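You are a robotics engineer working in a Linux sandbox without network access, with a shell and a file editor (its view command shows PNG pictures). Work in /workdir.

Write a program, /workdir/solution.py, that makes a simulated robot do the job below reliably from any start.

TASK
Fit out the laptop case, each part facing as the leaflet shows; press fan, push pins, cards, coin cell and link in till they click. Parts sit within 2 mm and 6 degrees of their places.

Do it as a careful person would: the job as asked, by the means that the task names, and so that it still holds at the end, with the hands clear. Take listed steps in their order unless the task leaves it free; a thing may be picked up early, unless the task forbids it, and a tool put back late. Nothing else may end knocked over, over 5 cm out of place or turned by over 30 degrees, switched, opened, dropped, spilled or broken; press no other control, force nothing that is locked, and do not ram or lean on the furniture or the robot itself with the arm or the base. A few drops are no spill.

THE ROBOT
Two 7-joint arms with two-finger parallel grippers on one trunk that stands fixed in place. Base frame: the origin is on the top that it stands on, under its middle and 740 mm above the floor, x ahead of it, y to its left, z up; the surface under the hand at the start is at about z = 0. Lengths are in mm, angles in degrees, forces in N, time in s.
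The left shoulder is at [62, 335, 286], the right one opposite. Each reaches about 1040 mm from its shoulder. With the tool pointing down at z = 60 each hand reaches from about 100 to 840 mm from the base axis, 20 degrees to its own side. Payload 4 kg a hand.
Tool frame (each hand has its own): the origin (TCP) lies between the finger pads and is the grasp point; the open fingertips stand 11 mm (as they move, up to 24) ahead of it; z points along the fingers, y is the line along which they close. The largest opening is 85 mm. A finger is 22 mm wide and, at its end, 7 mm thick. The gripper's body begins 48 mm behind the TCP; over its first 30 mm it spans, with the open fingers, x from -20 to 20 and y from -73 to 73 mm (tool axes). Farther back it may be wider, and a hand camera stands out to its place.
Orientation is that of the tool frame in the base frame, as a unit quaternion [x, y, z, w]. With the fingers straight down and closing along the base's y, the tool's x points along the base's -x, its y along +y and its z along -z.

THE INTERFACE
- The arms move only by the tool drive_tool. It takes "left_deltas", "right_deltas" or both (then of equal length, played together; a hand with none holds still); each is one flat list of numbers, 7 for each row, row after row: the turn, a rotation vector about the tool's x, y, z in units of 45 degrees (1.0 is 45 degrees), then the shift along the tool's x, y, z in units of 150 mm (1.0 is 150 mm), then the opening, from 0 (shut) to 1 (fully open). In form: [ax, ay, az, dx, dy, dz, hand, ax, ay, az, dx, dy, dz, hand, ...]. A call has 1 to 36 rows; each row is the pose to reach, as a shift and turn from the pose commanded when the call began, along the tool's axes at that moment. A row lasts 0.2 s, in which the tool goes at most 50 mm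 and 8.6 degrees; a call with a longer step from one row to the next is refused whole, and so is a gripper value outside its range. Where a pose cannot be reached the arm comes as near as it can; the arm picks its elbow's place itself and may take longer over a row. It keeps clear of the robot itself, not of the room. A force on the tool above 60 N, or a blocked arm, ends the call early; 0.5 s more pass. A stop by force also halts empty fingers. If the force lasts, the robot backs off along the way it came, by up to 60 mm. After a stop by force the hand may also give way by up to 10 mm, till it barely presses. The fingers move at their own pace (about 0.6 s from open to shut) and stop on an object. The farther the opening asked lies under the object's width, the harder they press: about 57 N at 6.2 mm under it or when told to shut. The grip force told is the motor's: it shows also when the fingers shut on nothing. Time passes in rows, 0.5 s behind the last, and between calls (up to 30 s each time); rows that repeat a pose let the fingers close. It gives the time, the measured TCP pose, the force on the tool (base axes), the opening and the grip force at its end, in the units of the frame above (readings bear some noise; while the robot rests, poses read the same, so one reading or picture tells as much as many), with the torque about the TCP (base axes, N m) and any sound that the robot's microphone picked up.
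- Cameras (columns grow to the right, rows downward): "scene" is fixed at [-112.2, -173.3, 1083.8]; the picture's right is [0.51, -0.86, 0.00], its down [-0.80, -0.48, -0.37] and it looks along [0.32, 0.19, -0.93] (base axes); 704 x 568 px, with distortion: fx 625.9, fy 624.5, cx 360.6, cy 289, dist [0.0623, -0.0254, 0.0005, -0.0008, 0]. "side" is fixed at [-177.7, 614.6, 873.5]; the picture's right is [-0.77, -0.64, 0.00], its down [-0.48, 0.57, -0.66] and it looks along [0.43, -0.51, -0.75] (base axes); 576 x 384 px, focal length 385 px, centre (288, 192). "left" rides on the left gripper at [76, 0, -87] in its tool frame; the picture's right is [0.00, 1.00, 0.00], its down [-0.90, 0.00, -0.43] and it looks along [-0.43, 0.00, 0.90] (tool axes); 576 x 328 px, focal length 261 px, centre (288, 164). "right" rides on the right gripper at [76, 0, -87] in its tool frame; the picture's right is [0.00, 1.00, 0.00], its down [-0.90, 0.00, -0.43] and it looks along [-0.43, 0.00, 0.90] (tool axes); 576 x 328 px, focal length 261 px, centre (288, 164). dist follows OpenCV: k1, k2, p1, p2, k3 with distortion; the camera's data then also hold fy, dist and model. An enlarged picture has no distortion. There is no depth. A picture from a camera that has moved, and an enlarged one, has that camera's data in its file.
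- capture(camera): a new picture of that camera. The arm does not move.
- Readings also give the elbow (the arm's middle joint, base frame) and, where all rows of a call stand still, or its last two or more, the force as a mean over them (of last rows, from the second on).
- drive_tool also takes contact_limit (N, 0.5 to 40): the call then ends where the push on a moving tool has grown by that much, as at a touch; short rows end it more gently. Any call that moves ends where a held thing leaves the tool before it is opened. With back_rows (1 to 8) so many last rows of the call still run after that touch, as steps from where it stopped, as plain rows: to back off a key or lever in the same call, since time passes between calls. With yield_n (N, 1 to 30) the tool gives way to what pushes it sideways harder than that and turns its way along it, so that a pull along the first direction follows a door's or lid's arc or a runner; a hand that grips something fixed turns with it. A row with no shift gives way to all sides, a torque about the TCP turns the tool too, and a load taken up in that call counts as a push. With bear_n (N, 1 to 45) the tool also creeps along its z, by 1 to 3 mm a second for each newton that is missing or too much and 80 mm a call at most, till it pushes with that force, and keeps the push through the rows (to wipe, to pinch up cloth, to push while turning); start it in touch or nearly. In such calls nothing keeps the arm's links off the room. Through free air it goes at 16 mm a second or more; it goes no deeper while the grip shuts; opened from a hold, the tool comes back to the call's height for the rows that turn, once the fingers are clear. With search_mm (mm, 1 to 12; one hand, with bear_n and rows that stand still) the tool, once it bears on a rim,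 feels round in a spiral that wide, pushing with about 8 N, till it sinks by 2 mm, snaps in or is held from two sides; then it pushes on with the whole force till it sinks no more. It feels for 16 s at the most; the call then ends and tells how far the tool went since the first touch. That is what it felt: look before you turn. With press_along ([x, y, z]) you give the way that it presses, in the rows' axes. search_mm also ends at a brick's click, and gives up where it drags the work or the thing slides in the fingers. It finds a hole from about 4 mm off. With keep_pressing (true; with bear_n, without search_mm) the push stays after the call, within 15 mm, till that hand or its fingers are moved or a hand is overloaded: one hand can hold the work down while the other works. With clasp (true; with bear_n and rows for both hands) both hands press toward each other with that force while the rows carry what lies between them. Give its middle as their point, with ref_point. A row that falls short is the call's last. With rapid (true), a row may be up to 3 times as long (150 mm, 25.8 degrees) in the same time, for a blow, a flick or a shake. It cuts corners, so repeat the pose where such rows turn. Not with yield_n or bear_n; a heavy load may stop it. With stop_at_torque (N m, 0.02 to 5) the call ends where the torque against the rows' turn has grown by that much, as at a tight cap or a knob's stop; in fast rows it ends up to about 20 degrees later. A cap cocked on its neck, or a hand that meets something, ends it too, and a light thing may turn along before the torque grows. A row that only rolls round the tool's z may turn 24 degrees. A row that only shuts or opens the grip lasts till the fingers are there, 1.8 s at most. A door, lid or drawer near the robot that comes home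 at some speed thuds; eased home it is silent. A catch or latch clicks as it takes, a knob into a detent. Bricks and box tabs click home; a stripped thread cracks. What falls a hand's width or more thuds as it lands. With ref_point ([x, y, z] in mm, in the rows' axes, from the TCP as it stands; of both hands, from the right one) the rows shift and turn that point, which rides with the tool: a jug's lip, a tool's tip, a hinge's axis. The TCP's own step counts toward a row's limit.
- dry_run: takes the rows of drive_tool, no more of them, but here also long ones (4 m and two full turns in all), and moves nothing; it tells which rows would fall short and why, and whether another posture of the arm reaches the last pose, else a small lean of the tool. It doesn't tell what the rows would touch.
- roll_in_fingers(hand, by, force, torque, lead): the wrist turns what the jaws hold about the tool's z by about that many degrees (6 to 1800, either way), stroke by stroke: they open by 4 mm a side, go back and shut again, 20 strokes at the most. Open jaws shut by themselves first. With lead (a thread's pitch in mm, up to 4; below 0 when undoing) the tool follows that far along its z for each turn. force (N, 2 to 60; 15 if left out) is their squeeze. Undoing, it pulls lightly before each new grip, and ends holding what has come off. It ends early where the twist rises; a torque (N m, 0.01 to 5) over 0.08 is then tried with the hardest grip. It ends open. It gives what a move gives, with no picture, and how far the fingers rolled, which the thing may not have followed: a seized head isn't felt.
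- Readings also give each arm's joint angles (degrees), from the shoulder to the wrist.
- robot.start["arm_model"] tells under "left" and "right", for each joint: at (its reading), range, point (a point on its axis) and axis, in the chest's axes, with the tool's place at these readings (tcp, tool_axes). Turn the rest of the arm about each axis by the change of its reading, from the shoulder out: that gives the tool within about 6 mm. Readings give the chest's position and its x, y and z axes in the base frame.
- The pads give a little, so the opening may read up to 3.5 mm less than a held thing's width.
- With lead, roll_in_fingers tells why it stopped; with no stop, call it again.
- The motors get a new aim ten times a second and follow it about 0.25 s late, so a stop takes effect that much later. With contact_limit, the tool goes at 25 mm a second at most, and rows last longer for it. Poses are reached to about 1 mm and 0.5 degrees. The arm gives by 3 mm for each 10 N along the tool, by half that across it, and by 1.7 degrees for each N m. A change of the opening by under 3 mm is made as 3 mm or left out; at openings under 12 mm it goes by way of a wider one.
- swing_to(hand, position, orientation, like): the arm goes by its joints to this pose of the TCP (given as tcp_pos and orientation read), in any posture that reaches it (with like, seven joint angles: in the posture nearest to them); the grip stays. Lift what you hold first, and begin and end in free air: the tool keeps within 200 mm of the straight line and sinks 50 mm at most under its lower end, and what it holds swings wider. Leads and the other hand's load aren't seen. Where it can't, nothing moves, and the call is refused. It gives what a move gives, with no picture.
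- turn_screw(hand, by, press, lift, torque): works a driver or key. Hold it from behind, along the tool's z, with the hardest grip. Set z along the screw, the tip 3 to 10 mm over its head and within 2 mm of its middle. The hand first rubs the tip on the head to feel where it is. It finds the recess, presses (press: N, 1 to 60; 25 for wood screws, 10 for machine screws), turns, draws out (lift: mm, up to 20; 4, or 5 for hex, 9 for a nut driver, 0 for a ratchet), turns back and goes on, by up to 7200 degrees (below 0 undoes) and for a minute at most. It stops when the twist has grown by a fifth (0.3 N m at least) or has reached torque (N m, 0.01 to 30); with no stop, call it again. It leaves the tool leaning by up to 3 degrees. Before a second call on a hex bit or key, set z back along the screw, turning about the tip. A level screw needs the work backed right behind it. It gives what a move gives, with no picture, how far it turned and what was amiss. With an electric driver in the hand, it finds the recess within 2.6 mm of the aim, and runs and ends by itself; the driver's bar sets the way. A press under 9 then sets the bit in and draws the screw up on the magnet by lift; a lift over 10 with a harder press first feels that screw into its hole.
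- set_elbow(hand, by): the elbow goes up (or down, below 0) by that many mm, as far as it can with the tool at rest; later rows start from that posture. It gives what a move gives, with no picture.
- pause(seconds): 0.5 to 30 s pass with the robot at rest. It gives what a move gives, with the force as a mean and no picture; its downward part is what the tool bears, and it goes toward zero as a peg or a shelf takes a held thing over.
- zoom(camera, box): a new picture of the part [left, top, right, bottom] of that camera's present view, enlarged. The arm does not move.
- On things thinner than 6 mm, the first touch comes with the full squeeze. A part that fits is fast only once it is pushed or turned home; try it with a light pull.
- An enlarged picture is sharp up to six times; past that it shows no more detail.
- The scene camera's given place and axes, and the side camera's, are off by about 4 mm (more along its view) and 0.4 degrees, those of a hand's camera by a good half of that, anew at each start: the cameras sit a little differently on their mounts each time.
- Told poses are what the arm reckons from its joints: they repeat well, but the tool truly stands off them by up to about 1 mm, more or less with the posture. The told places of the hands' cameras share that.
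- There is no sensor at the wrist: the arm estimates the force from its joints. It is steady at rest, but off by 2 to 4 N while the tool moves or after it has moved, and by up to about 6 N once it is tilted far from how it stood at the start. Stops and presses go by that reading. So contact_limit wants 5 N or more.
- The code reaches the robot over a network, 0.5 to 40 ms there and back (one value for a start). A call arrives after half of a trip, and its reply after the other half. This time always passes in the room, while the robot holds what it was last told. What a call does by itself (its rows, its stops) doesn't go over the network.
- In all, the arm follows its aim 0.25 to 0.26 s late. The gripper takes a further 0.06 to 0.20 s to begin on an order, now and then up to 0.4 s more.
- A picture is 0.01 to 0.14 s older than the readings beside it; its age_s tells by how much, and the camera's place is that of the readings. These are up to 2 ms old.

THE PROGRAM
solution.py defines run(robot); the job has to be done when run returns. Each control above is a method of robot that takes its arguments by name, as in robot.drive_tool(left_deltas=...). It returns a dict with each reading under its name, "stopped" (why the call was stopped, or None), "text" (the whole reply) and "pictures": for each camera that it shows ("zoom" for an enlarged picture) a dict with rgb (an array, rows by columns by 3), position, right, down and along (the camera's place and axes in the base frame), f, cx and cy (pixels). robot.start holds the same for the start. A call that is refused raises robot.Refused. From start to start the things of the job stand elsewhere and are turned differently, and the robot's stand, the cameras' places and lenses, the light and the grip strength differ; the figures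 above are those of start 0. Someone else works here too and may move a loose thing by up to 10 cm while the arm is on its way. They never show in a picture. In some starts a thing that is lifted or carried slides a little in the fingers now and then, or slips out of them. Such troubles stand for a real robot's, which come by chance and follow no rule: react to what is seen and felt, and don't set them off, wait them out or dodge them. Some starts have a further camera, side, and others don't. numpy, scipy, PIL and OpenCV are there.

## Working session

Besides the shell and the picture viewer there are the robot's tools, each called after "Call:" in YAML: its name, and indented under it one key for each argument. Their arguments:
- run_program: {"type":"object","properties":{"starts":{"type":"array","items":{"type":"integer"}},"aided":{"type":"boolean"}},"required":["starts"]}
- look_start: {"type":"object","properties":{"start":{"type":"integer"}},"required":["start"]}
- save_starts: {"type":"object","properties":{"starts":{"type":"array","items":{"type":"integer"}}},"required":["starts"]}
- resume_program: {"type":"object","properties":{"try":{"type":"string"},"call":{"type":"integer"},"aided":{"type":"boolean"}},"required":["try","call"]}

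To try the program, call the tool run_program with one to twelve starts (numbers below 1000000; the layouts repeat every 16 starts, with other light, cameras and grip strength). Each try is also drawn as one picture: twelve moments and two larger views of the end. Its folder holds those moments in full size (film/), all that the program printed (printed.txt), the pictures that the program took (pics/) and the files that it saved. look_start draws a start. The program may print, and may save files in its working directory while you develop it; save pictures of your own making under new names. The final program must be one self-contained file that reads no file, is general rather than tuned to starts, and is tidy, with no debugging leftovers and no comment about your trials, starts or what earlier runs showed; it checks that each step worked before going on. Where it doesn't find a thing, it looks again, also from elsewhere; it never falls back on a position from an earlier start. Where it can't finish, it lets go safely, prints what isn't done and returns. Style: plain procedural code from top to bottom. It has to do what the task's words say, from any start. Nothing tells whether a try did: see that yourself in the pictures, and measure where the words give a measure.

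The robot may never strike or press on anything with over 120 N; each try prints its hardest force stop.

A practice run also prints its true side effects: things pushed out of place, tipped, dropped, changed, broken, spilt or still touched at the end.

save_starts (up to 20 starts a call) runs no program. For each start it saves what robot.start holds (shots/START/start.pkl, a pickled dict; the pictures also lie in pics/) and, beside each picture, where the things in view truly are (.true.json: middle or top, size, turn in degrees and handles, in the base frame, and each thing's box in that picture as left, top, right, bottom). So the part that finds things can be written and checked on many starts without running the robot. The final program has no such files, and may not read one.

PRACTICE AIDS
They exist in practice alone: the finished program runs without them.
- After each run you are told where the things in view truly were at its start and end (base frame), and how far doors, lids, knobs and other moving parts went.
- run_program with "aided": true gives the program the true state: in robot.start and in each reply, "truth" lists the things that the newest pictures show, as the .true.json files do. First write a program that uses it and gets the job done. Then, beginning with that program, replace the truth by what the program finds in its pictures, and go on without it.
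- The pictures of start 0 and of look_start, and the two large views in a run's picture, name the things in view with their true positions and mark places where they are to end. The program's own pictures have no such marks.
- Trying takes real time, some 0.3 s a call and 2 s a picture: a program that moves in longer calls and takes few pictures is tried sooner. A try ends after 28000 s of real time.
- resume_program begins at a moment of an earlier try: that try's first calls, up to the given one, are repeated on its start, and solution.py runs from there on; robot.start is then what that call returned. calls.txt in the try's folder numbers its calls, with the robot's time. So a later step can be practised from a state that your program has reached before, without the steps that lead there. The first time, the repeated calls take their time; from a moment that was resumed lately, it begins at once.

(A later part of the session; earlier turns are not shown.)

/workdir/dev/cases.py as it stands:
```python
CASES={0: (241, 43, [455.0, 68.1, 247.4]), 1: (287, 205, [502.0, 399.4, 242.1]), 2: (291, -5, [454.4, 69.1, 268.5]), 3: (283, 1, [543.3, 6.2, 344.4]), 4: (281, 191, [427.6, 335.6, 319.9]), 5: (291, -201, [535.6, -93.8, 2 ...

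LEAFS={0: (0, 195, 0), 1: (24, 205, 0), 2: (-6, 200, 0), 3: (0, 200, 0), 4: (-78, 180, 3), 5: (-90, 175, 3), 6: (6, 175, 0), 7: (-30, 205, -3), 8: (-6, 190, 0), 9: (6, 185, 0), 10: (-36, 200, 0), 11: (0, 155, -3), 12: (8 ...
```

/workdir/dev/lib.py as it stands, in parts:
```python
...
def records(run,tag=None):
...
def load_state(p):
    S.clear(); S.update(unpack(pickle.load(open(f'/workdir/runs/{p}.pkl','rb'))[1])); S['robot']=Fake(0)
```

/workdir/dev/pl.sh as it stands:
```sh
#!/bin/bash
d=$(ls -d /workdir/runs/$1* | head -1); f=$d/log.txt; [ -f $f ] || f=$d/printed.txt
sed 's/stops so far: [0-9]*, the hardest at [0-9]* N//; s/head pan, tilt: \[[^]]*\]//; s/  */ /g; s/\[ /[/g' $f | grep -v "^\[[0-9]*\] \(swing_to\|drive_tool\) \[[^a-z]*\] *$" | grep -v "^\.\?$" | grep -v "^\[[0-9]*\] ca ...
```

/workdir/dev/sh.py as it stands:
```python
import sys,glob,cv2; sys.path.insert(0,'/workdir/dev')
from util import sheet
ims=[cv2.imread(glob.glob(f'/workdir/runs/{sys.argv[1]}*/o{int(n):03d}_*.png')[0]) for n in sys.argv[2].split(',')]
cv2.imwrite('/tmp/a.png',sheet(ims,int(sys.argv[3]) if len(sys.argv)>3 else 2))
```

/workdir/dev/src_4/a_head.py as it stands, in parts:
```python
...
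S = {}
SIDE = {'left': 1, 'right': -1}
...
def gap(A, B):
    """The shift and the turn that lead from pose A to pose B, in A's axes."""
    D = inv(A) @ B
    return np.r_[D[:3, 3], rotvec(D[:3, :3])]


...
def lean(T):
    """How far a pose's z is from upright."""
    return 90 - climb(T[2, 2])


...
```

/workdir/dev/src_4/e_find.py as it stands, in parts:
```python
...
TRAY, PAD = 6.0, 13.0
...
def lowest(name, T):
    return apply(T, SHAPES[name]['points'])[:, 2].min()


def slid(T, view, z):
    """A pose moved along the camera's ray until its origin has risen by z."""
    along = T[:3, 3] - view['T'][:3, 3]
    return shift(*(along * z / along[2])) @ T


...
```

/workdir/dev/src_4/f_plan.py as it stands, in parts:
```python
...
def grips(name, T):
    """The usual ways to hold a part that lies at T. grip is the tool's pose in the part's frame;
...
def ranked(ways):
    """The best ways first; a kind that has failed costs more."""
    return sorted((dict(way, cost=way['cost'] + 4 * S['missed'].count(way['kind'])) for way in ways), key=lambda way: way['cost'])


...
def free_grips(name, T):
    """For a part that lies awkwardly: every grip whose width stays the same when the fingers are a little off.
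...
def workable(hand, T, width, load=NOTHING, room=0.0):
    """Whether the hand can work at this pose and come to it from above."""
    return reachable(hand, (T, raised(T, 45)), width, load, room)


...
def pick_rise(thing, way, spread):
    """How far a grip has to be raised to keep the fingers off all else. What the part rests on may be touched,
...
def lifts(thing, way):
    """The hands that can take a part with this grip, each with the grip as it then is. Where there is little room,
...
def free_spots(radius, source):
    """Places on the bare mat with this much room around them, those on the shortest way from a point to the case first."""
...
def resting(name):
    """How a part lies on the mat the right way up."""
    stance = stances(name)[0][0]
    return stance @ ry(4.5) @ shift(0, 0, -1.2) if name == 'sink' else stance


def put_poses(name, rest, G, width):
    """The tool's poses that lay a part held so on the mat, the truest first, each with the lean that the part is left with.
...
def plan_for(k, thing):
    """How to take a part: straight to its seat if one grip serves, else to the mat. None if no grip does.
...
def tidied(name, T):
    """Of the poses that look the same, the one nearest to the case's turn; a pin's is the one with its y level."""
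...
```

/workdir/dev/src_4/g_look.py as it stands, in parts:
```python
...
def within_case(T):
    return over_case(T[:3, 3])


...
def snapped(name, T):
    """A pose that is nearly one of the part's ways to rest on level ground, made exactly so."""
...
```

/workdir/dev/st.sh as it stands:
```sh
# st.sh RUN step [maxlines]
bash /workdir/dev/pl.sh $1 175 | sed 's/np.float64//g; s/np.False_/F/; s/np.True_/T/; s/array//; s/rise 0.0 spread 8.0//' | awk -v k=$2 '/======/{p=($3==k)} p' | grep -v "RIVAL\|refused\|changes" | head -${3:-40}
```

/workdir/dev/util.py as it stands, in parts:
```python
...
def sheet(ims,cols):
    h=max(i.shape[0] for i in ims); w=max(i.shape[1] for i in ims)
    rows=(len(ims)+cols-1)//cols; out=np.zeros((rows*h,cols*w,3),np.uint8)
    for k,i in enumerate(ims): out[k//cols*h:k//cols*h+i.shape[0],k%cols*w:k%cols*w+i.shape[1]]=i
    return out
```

View /tmp/a.png

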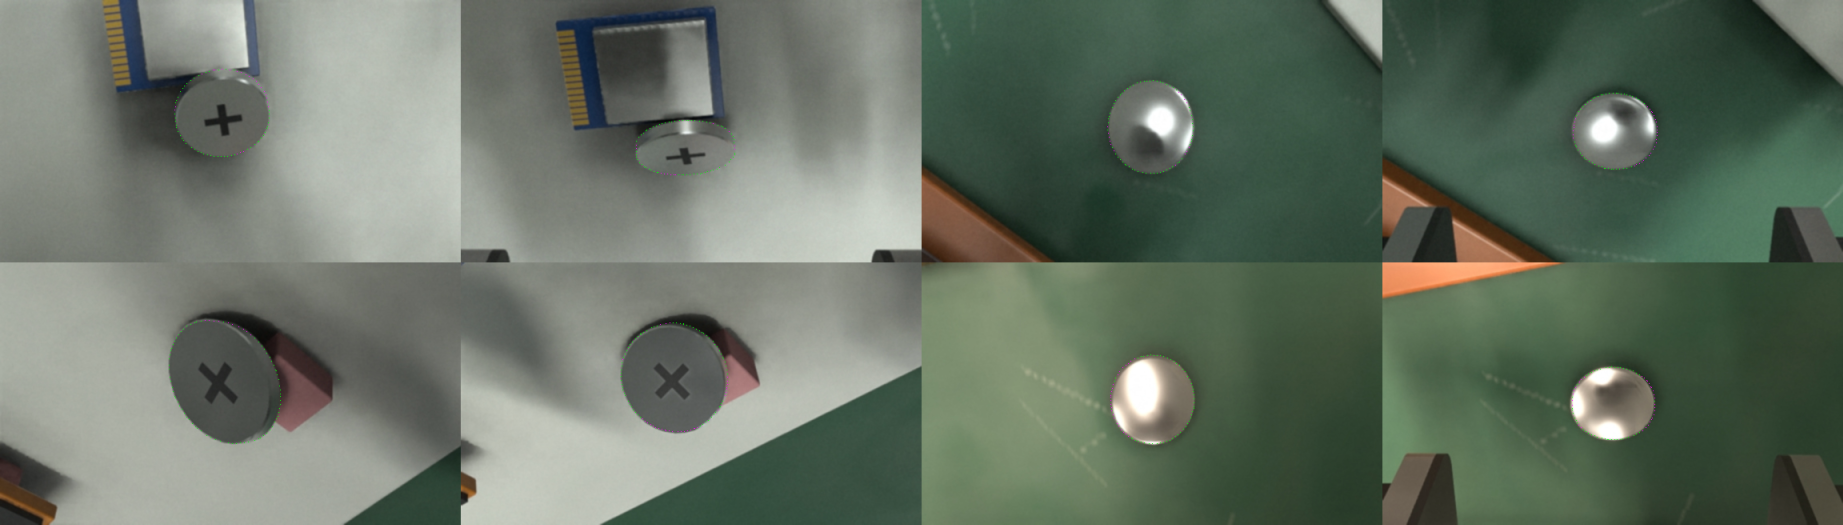

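```bash
cd /workdir; export OMP_NUM_THREADS=1; python3 - <<'E'
import glob,cv2,sys
sys.path.insert(0,'dev')
from util import sheet
def g(run,n): return cv2.imread(glob.glob(f'runs/{run}/o{n:03d}_*.png')[0])
ims=[g('043_start222',n) for n in (52,53,74,75,209,223)]+[g('043_start219',n) for n in (28,29)]
cv2.imwrite('/tmp/a.png',sheet(ims,3))
E
bash dev/st.sh 043_start219 2 26 | cut -c1-140;  bash dev/st.sh 043_start219 3 16 | cut -c1-140; bash dev/st.sh 043_start222 9 14 | cut -c1-160
```

```text
[361] ====== 2 hinge
[377] locate 24 hinge 0.84 [235.9 357.3 14.7] yaw -81 lean 2.3 moved 1 TRUE(240,358,18 yaw -81 tilt 0 z[13, 22])
[377] PLAN left tilt 15 cost 14.95 (0, 0)  ('stage', ([58., 144.]), 0)
[383] lower short 0.13 lat [-0.01 0.17] F [0.6, -1.0, 0.1] False
[386] picked 40.1 16.8
[396] lower short 0.09 lat [-0.35 0.17] F [1.8, -2.9, 0.1] False
[420] locate 26 hinge 0.84 [58.5 144.4 2.2] yaw -134 lean 0.2 moved 1 TRUE(61,141,5 yaw -134 tilt 0 z[0, 9])
[420] PLAN right tilt 8 cost 1.4 (0, 0) rise 0.05 spread 8.0 
[424] lower short 0.03 lat [0.05 0.43] F [0.7, -1.0, 0.1] False
[427] picked 40.1 16.9
[435] DROP at [-106. -49. 39.]
[435] failed: practice drop
[455] seek hinge 0.76(182,348,13) 0.83(216,157,13) 0.68(226,129,5) 0.46(197,158,19)
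[487] locate 29 hinge 0.78 [216.1 156.2 21.9] yaw -101 lean 177.5 moved 1 TRUE(213,156,16 yaw -100 tilt 179 z[11, 20])
[512] locate 32 hinge 0.58 [216.4 156.4 21.2] yaw -101 lean 175.7 moved 0 TRUE(213,156,16 yaw -100 tilt 179 z[11, 20])
[512] failed impossible
[563] seek hinge 0.76(182,348,13) 0.68(226,129,5) 0.61(216,155,22) 0.51(230,155,5) 0.43(334,-23,13)
[586] locate 36 hinge 0.84 [216.7 155.7 25.2] yaw -101 lean 171.9 moved 28 TRUE(213,156,16 yaw -100 tilt 179 z[11, 20])
[622] locate 39 hinge 0.65 [235. 152.7 15.3] yaw 79 lean 10.8 moved 19 TRUE(213,156,16 yaw -100 tilt 179 z[11, 20])
[661] locate 42 hinge 0.84 [215.6 156.5 21.9] yaw -100 lean 179.1 moved 20 TRUE(213,156,16 yaw -100 tilt 179 z[11, 20])
[702] locate 45 hinge 0.68 [193.3 156.8 22.1] yaw 79 lean 5.9 moved 22 TRUE(213,156,16 yaw -100 tilt 179 z[11, 20])
[718] locate 48 hinge 0.58 [169.2 181.2 18.7] yaw 1 lean 4.8 moved 34 TRUE(213,156,16 yaw -100 tilt 179 z[11, 20])
[718] failed impossible
[765] seek hinge 0.76(182,348,13) 0.62(216,155,22) 0.74(215,129,5) 0.54(230,155,5)
[787] locate 52 hinge 0.81 [216.6 155.9 22.2] yaw -100 lean 176.9 moved 27 TRUE(213,156,16 yaw -100 tilt 179 z[11, 20])
[823] locate 55 hinge 0.8 [200.3 156.9 13.8] yaw 79 lean 37.9 moved 16 TRUE(213,156,16 yaw -100 tilt 179 z[11, 20])
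[1224] ====== 3 hinge
[1254] locate 86 hinge 0.46 [333.8 -83.7 34.2] yaw -90 lean 126.5 moved 6 TRUE(213,156,16 yaw -100 tilt 179 z[11, 20])
[1297] seek hinge 0.76(182,348,13) 0.85(215,159,13) 0.54(213,127,8)
[1314] locate 90 hinge 0.77 [215.9 156.2 22.1] yaw -100 lean 177.2 moved 3 TRUE(213,156,16 yaw -100 tilt 179 z[11, 20])
[1335] locate 93 hinge 0.68 [190.2 153.7 25.2] yaw 74 lean 4.3 moved 26 TRUE(213,156,16 yaw -100 tilt 179 z[11, 20])
[1350] locate 96 hinge 0.49 [162.5 186.7 22. ] yaw -180 lean 4.9 moved 43 TRUE(213,156,16 yaw -100 tilt 179 z[11, 20])
[1384] seek hinge 0.76(182,348,13) 0.57(229,157,6) 0.56(334,186,14) 0.41(142,-29,24)
[1402] locate 100 hinge 0.83 [216.9 156. 22. ] yaw -100 lean 175.2 moved 13 TRUE(213,156,16 yaw -100 tilt 179 z[11, 20])
[1438] locate 103 hinge 0.7 [190.6 157.9 25.7] yaw 85 lean 4.2 moved 27 TRUE(213,156,16 yaw -100 tilt 179 z[11, 20])
[1453] locate 106 hinge 0.84 [216.3 156.3 20.2] yaw -100 lean 173.2 moved 26 TRUE(213,156,16 yaw -100 tilt 179 z[11, 20])
[1494] locate 109 hinge 0.61 [215.9 156.3 21.5] yaw -102 lean 176.3 moved 0 TRUE(213,156,16 yaw -100 tilt 179 z[11, 20])
[1538] locate 112 hinge 0.64 [217.8 155.8 21.2] yaw -100 lean 175.6 moved 2 TRUE(213,156,16 yaw -100 tilt 179 z[11, 20])
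[1577] locate 115 hinge 0.61 [193.5 161.5 18.3] yaw -100 lean 24.4 moved 25 TRUE(213,156,16 yaw -100 tilt 179 z[11, 20])
[1615] locate 118 hinge 0.63 [216.7 155.8 22.7] yaw -100 lean 179.2 moved 24 TRUE(213,156,16 yaw -100 tilt 179 z[11, 20])
[1652] locate 121 hinge 0.7 [193.5 160.3 18.4] yaw -101 lean 26.0 moved 24 TRUE(213,156,16 yaw -100 tilt 179 z[11, 20])
[1652] failed: no hinge was found within reach
[2916] ====== 9 pin
[2934] locate 208 pin 0.73 [210.5 -194.7 12.9] yaw 63 lean 0.4 moved 2 TRUE(211,-194,12 yaw -27 tilt 90 z[5, 18])
[2934] PLAN right tilt 10 cost 2.09 square  
[2938] lower short 0.25 lat [0.46 0.33] F [0.4, -2.5, 2.5] False
[2941] picked 10.8 35.3
[2947] DROP at [247. -35. 53.]
[2947] failed: practice drop
[2956] seek pin 0.63(489,75,18) 0.55(263,5,19) 0.42(348,217,21) 0.39(314,69,21)
[2972] locate 211 pin 0.49 [353.4 230.2 7. ] yaw 125 lean 95.9 moved 14 TRUE(368,258,21 yaw -140 tilt 0 z[14, 28])
[2987] locate 214 pin 0.71 [257.7 5.3 11.5] yaw -71 lean 39.1 moved 5 TRUE(257,4,11 yaw 167 tilt 51 z[1, 21])
[3010] locate 216 pin 0.87 [256.9 5.1 11.2] yaw -72 lean 39.1 moved 1 TRUE(257,4,11 yaw 167 tilt 51 z[1, 21])
[3037] locate 218 pin 0.47 [315.5 58.6 18.9] yaw -179 lean 3.3 moved 11 TRUE(257,4,11 yaw 167 tilt 51 z[1, 21])
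[3115] seek pin 0.53(260,2,5) 0.61(486,-5,18) 0.58(430,476,18) 0.53(330,428,6)
[3115] seek pin 0.53(260,2,5) 0.61(486,-5,18) 0.58(430,476,18) 0.53(330,428,6) 0.80(394,44,19) 0.61(236,-11,6) 0.60(340,406,19)
```

View /tmp/a.png

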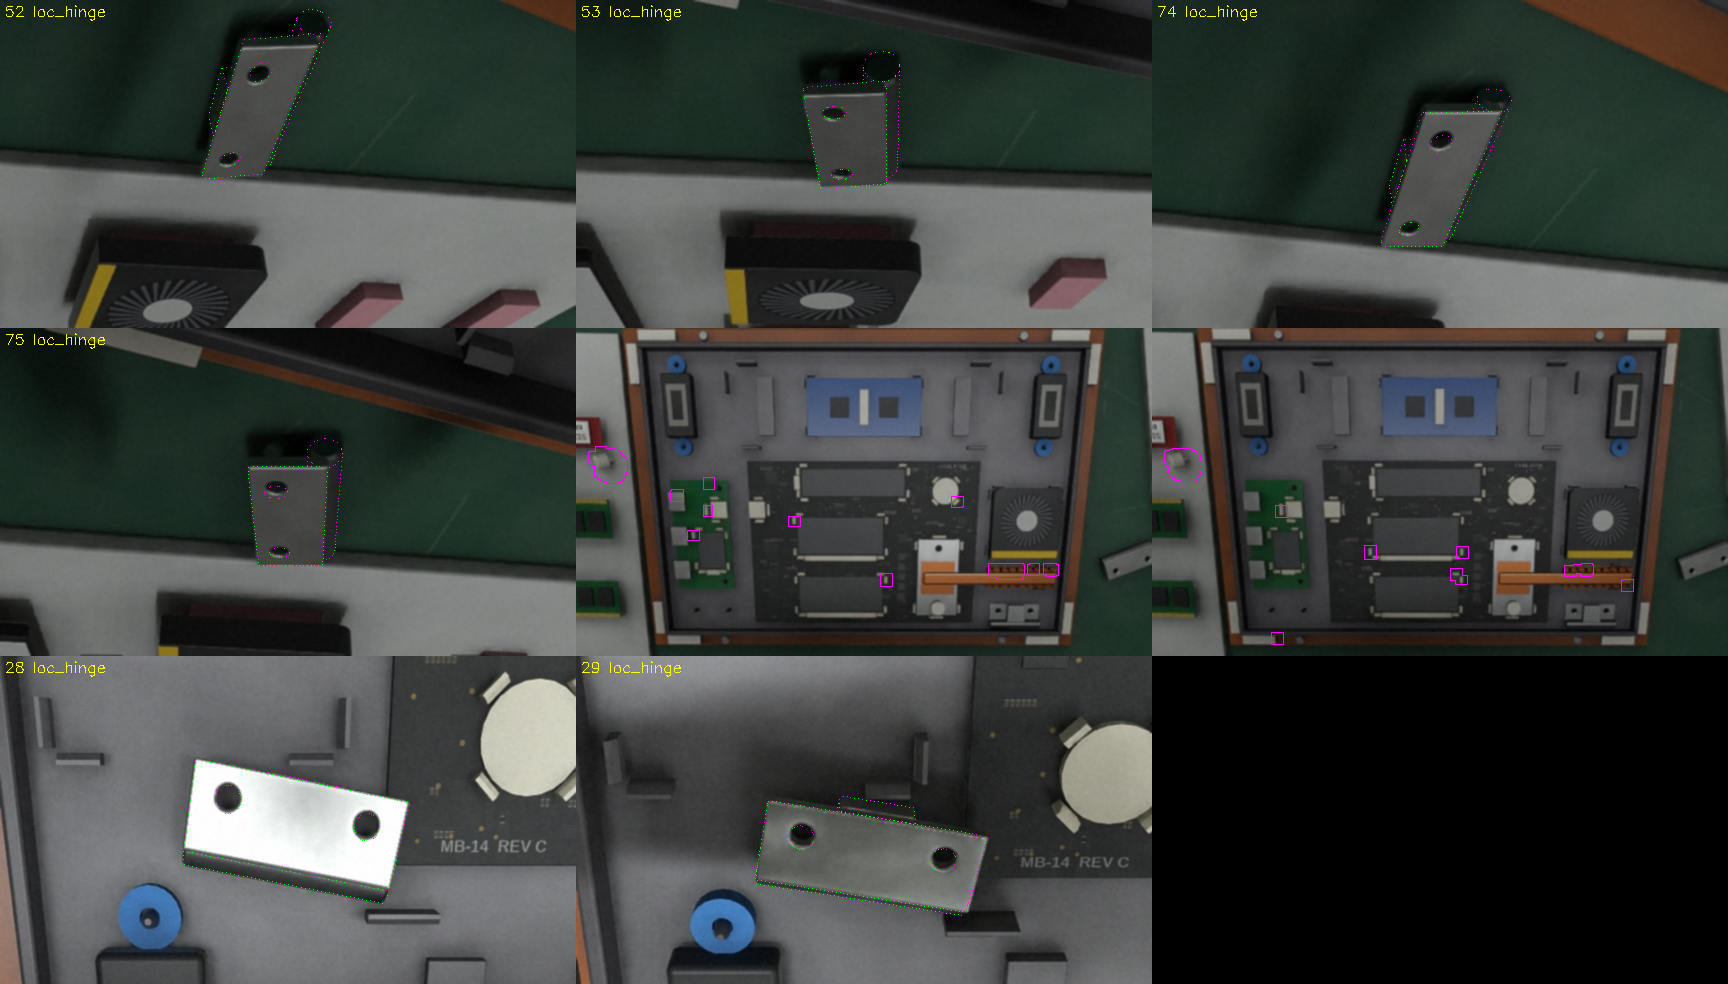

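```bash
cd /workdir; export OMP_NUM_THREADS=1; cat > dev/v40.py <<'E'
exec(open('/workdir/dev/lib.py').read())
from collections import Counter
def desc(p): return None if p is None else {k:(round(float(v),1) if isinstance(v,(float,np.floating)) else v) for k,v in p.items() if k in('hand','cost','kind','rise','spread','left','width','spare')}
def load(spec):
    run,k,n=spec.split(':'); k=int(k)
    r=[r for r in records(run,['locate']) if r['n']==int(n)][0]
    load_state(f'{run}/state_{k}'); S['case']=r['case']; S['placed']=r['placed']; name=r['name']; T=snapped(name,tidied(name,r['r'][1]))
    S['things']=[dict(t,case=S['case']) for t in r['things'] if t['name']!=name]; S['missed']=[]; S['barred']=[]
    over = lowest(name, T) - max(z for z in (-np.inf, 0, TRAY, PAD) if z < lowest(name, T))
    if 0.6 < over < 3 and not within_case(T): T = slid(T, r['views'][1], 0.6 - over)
    return k,dict(name=name,T=T,eye=r['seen'],fallen=True,looks=[],views=r['views'],score=1.8,case=S['case'])
if __name__=='__main__':
  for spec in sys.argv[1:]:
    k,th=load(spec); name,T=th['name'],th['T']; print(spec,name,T[:3,3],'lean',round(lean(T)),'low',round(lowest(name,T),1),'case',S['case'][:2,3])
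    W=ranked([*grips(name,T),*free_grips(name,T)]); c=Counter()
    for w in W[:400]:
        pose=T@w['grip']; t=round(180-lean(pose))//10*10*int(np.sign(pose[2,0]+1e-9))
        ok=any(workable(h,pose,w['width']+8) for h in SIDE); c[t,'unreach' if not ok else 'ok' if min(pick_rise(th,w,8),pick_rise(th,w,3.5))<np.inf else 'tight']+=1
    print('  ',len(W),sorted(c.items()))
    t0=time.time(); p=plan_for(k,th); print('  ',desc(p),p and round(180-lean(T@p['grip'])),round(time.time()-t0,1),flush=True)
E
timeout 560 python3 dev/v40.py 043_start212:12:200 043_start219:2:29 043_start222:9:216 043_start218:16:337 043_start211:15:292 2>&1 | cut -c1-420
```

```text
043_start212:12:200 coin [365.25 -33.23   3.81] lean 180 low 0.6 case [282.88 199.56]
   232 [((-50, 'unreach'), 16), ((-40, 'unreach'), 16), ((-30, 'ok'), 8), ((-30, 'tight'), 7), ((-30, 'unreach'), 1), ((-20, 'ok'), 8), ((-20, 'tight'), 8), ((-10, 'ok'), 16), ((-10, 'tight'), 16), ((0, 'ok'), 40), ((10, 'ok'), 16), ((10, 'tight'), 16), ((20, 'ok'), 8), ((20, 'tight'), 8), ((30, 'ok'), 8), ((30, 'tight'), 8), ((40, 'ok'), 7), ((40, 'tight'), 7), ((40, 'unreach'), 2), ((50, 'ok'), 6), ((50, 'tight'), 
   {'cost': 65.9, 'width': 19.7, 'spare': 3.2, 'kind': (7, 0, np.False_), 'hand': 'right', 'rise': 1.0, 'spread': 8.0, 'left': 114.0} 0 1.3
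043_start219:2:29 hinge [216.24 156.23  21.71] lean 180 low 13.1 case [232.95  50.54]
   372 [((-50, 'unreach'), 33), ((-40, 'ok'), 15), ((-40, 'unreach'), 15), ((-30, 'ok'), 23), ((-30, 'tight'), 8), ((-30, 'unreach'), 2), ((-20, 'ok'), 24), ((-20, 'tight'), 12), ((-10, 'ok'), 25), ((-10, 'tight'), 11), ((0, 'ok'), 19), ((0, 'tight'), 7), ((0, 'unreach'), 10), ((10, 'ok'), 17), ((10, 'tight'), 8), ((10, 'unreach'), 11), ((20, 'ok'), 15), ((20, 'tight'), 8), ((20, 'unreach'), 13), ((30, 'ok'), 16), ((
   {'cost': 46.2, 'width': 39.5, 'spare': 3.2, 'kind': (13, 0, np.False_), 'hand': 'right', 'rise': 0.0, 'spread': 8.0, 'left': 75.0} 45 2.3
043_start222:9:216 pin [256.79   5.05  10.92] lean 39 low 6.6 case [284.78 199.81]
   12 [((-50, 'unreach'), 5), ((50, 'tight'), 2), ((50, 'unreach'), 5)]
   None None 0.2
043_start218:16:337 battery [383.01 347.38   3.01] lean 2 low -0.1 case [236.56 199.64]
   1158 [((-50, 'unreach'), 8), ((-40, 'unreach'), 24), ((-30, 'tight'), 21), ((-30, 'unreach'), 14), ((-20, 'tight'), 34), ((-20, 'unreach'), 11), ((-10, 'tight'), 45), ((-10, 'unreach'), 8), ((0, 'tight'), 41), ((0, 'unreach'), 27), ((10, 'tight'), 45), ((10, 'unreach'), 8), ((20, 'tight'), 33), ((20, 'unreach'), 12), ((30, 'tight'), 22), ((30, 'unreach'), 15), ((40, 'unreach'), 24), ((50, 'unreach'), 8)]
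   None None 7.4
043_start211:15:292 radio [ 348.22 -244.2    10.7 ] lean 180 low 6.6 case [284.24  -1.3 ]
   318 [((-50, 'unreach'), 28), ((-40, 'unreach'), 26), ((-30, 'ok'), 12), ((-30, 'tight'), 4), ((-30, 'unreach'), 9), ((-20, 'ok'), 22), ((-20, 'tight'), 6), ((-20, 'unreach'), 1), ((-10, 'ok'), 26), ((-10, 'tight'), 8), ((0, 'ok'), 34), ((10, 'ok'), 26), ((10, 'tight'), 8), ((20, 'ok'), 17), ((20, 'tight'), 6), ((20, 'unreach'), 6), ((30, 'ok'), 6), ((30, 'tight'), 1), ((30, 'unreach'), 18), ((40, 'ok'), 4), ((40, 
   {'cost': 60.4, 'width': 29.9, 'spare': 3.2, 'kind': (10, 0, np.False_), 'hand': 'right', 'rise': 2.7, 'spread': 8.0, 'left': 84.0} 36 2.5
```

```bash
cd /workdir; export OMP_NUM_THREADS=1; cat > /tmp/t1.py <<'E'
import sys; sys.path.insert(0,'/workdir/dev')
from v40 import *
k,th=load('043_start212:12:200'); name,T=th['name'],th['T']
seen=set()
for w in ranked(free_grips(name,T)):
    pose=T@w['grip']; t=round(180-lean(pose))*int(np.sign(pose[2,0]+1e-9))
    if t in seen: continue
    L=lifts(th,w)
    if L: seen.add(t); print(t,round(w['cost'],1),[round(l) for l,_ in put_poses(name,resting(name),w['grip'],w['width'])][:3],round(L[0]['rise'],1),round(L[0]['cost'],1),[round(l) for l,_ in put_poses(name,resting(name),L[0]['grip'],w['width'])][:3])
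k,th=load('043_start218:16:337'); name,T=th['name'],th['T']
print(gap(S['case'],T),gap(S['case'],S['leaflet']))
E
python3 /tmp/t1.py; python3 dev/sh.py 043_start218 334,335,336,337; bash dev/st.sh 043_start218 16 14 | cut -c1-150
```

```text
0 28.6 [120, 126, 132] 1.0 29.6 [120, 126, 132]
-15 29.8 [105, 111, 117] 2.7 32.4 [105, 111, 117]
-28 30.8 [92, 98, 104] 1.2 32.0 [92, 98, 104]
15 31.0 [129] 2.7 33.6 [129]
-36 31.3 [84, 90, 96] 1.2 32.6 [84, 90, 96]
28 32.0 [116] 1.2 33.2 [116]
36 32.5 [108] 1.2 33.8 [108]
45 33.1 [99] 1.3 34.4 [99]
55 34.0 [89] 1.3 35.3 [89]
[-147.9   146.28    3.01    0.39    1.71    0.49] [-32.17 190.25  -0.    -0.     0.     3.  ]
[3860] ====== 16 battery
[3882] locate 329 battery 0.84 [354.6 567.7 11.9] yaw -99 lean 0.6 moved 2 TRUE(352,562,16 yaw -99 tilt 0 z[13, 19])
[3882] PLAN left tilt 15 cost 6.14 (0, 1)  
[3886] lower short 0.21 lat [-0.15 -0.5 ] F [-1.2, 1.3, 0.1] False
[3889] picked 54.0 17.5
[3894] DROP at [-362. 112. 42.]
[3894] failed: practice drop
[3900] seek battery 0.91(348,555,1) 0.26(293,560,0)
[3912] locate 332 battery 0.83 [347.1 557.1 12.4] yaw -90 lean 0.5 moved 2 TRUE(346,551,16 yaw -90 tilt 0 z[13, 19])
[3912] PLAN left tilt 22 cost 3.86 (0, 0)  
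[3917] lower short 0.16 lat [0.33 0.53] F [-0.7, 0.5, 0.2] False
[3920] picked 54.0 16.9
[3923] swing_to [368.26 329.88 77.03] [-0.4, 2.2, -0.3] stopped (left hand): the held thing left the tool; the commanded pose is now the measured one
[3923] failed: stopped on the way
```

View /tmp/a.png

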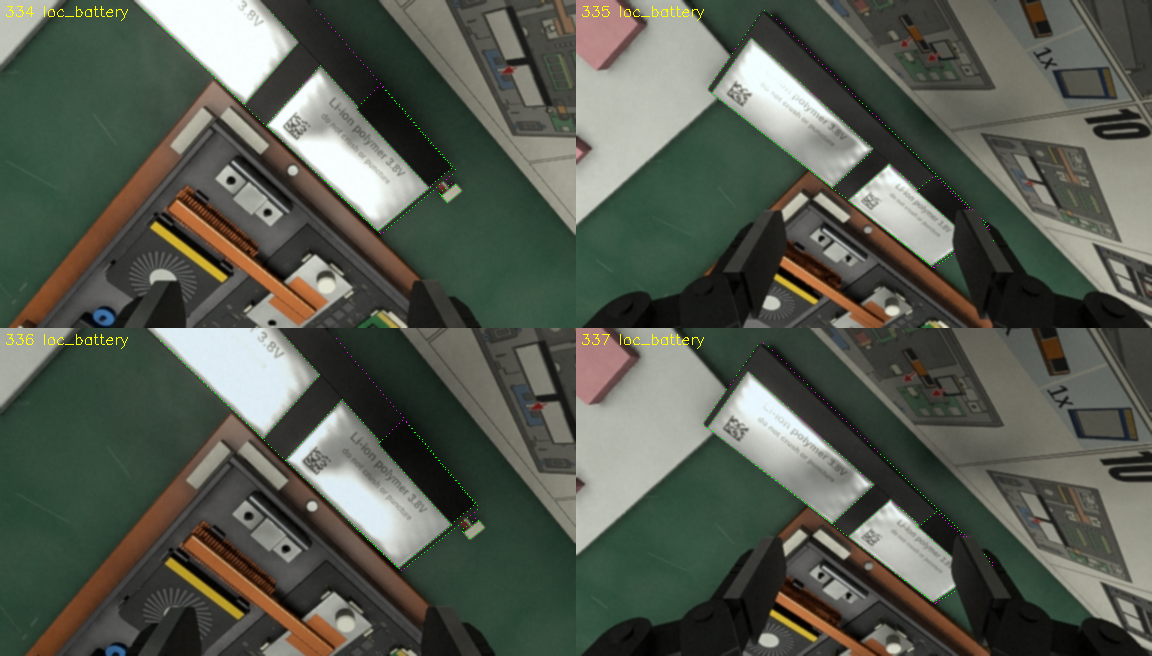

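```bash
cd /workdir; export OMP_NUM_THREADS=1; cat > /tmp/t1.py <<'E'
import sys; sys.path.insert(0,'/workdir/dev')
from v40 import *
k,th=load('043_start218:16:337'); name,T=th['name'],th['T']
print([len(free_spots(r,T[:3,3])) for r in (57,80,110,141)])
W=ranked([*grips(name,T),*free_grips(name,T)]); n=0
for w in W:
    L=lifts(th,w)
    if L: print(w['kind'],round(w['cost'],1),L[0]['hand']); n+=1
    if n>3: break
for run in ('043_start211','043_start212','043_start213','043_start219','043_start222','039_start200','039_start201','039_start204'):
    try: load_state(run+'/state_16'); print(run,[len(free_spots(r,T[:3,3])) for r in (57,80,110,141)])
    except Exception as e: pass
E
python3 /tmp/t1.py; python3 dev/sh.py 043_start211 325,326,293,294; bash dev/st.sh 043_start211 15 60 | tail -16| cut -c1-150 | head -8
```

```text
[251, 74, 9, 0]
(18, -3, np.False_) 11.0 left
(18, -3, np.False_) 11.0 left
(18, -3, np.False_) 11.8 left
(18, -3, np.False_) 11.8 left
043_start211 [256, 80, 23, 0]
043_start212 [319, 129, 30, 1]
043_start213 [362, 171, 66, 12]
043_start219 [274, 80, 17, 0]
043_start222 [379, 176, 26, 0]
[4021] seek radio 0.68(187,142,21) 0.73(379,126,9) 0.62(326,-125,14) 0.58(364,-130,21)
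[4021] failed: step time is up
[4021] failed: step time is up
[4021] failed: step time is up
[4021] failed: step time is up
[4021] failed: step time is up
[4021] failed: step time is up
[4021] failed: step time is up
```

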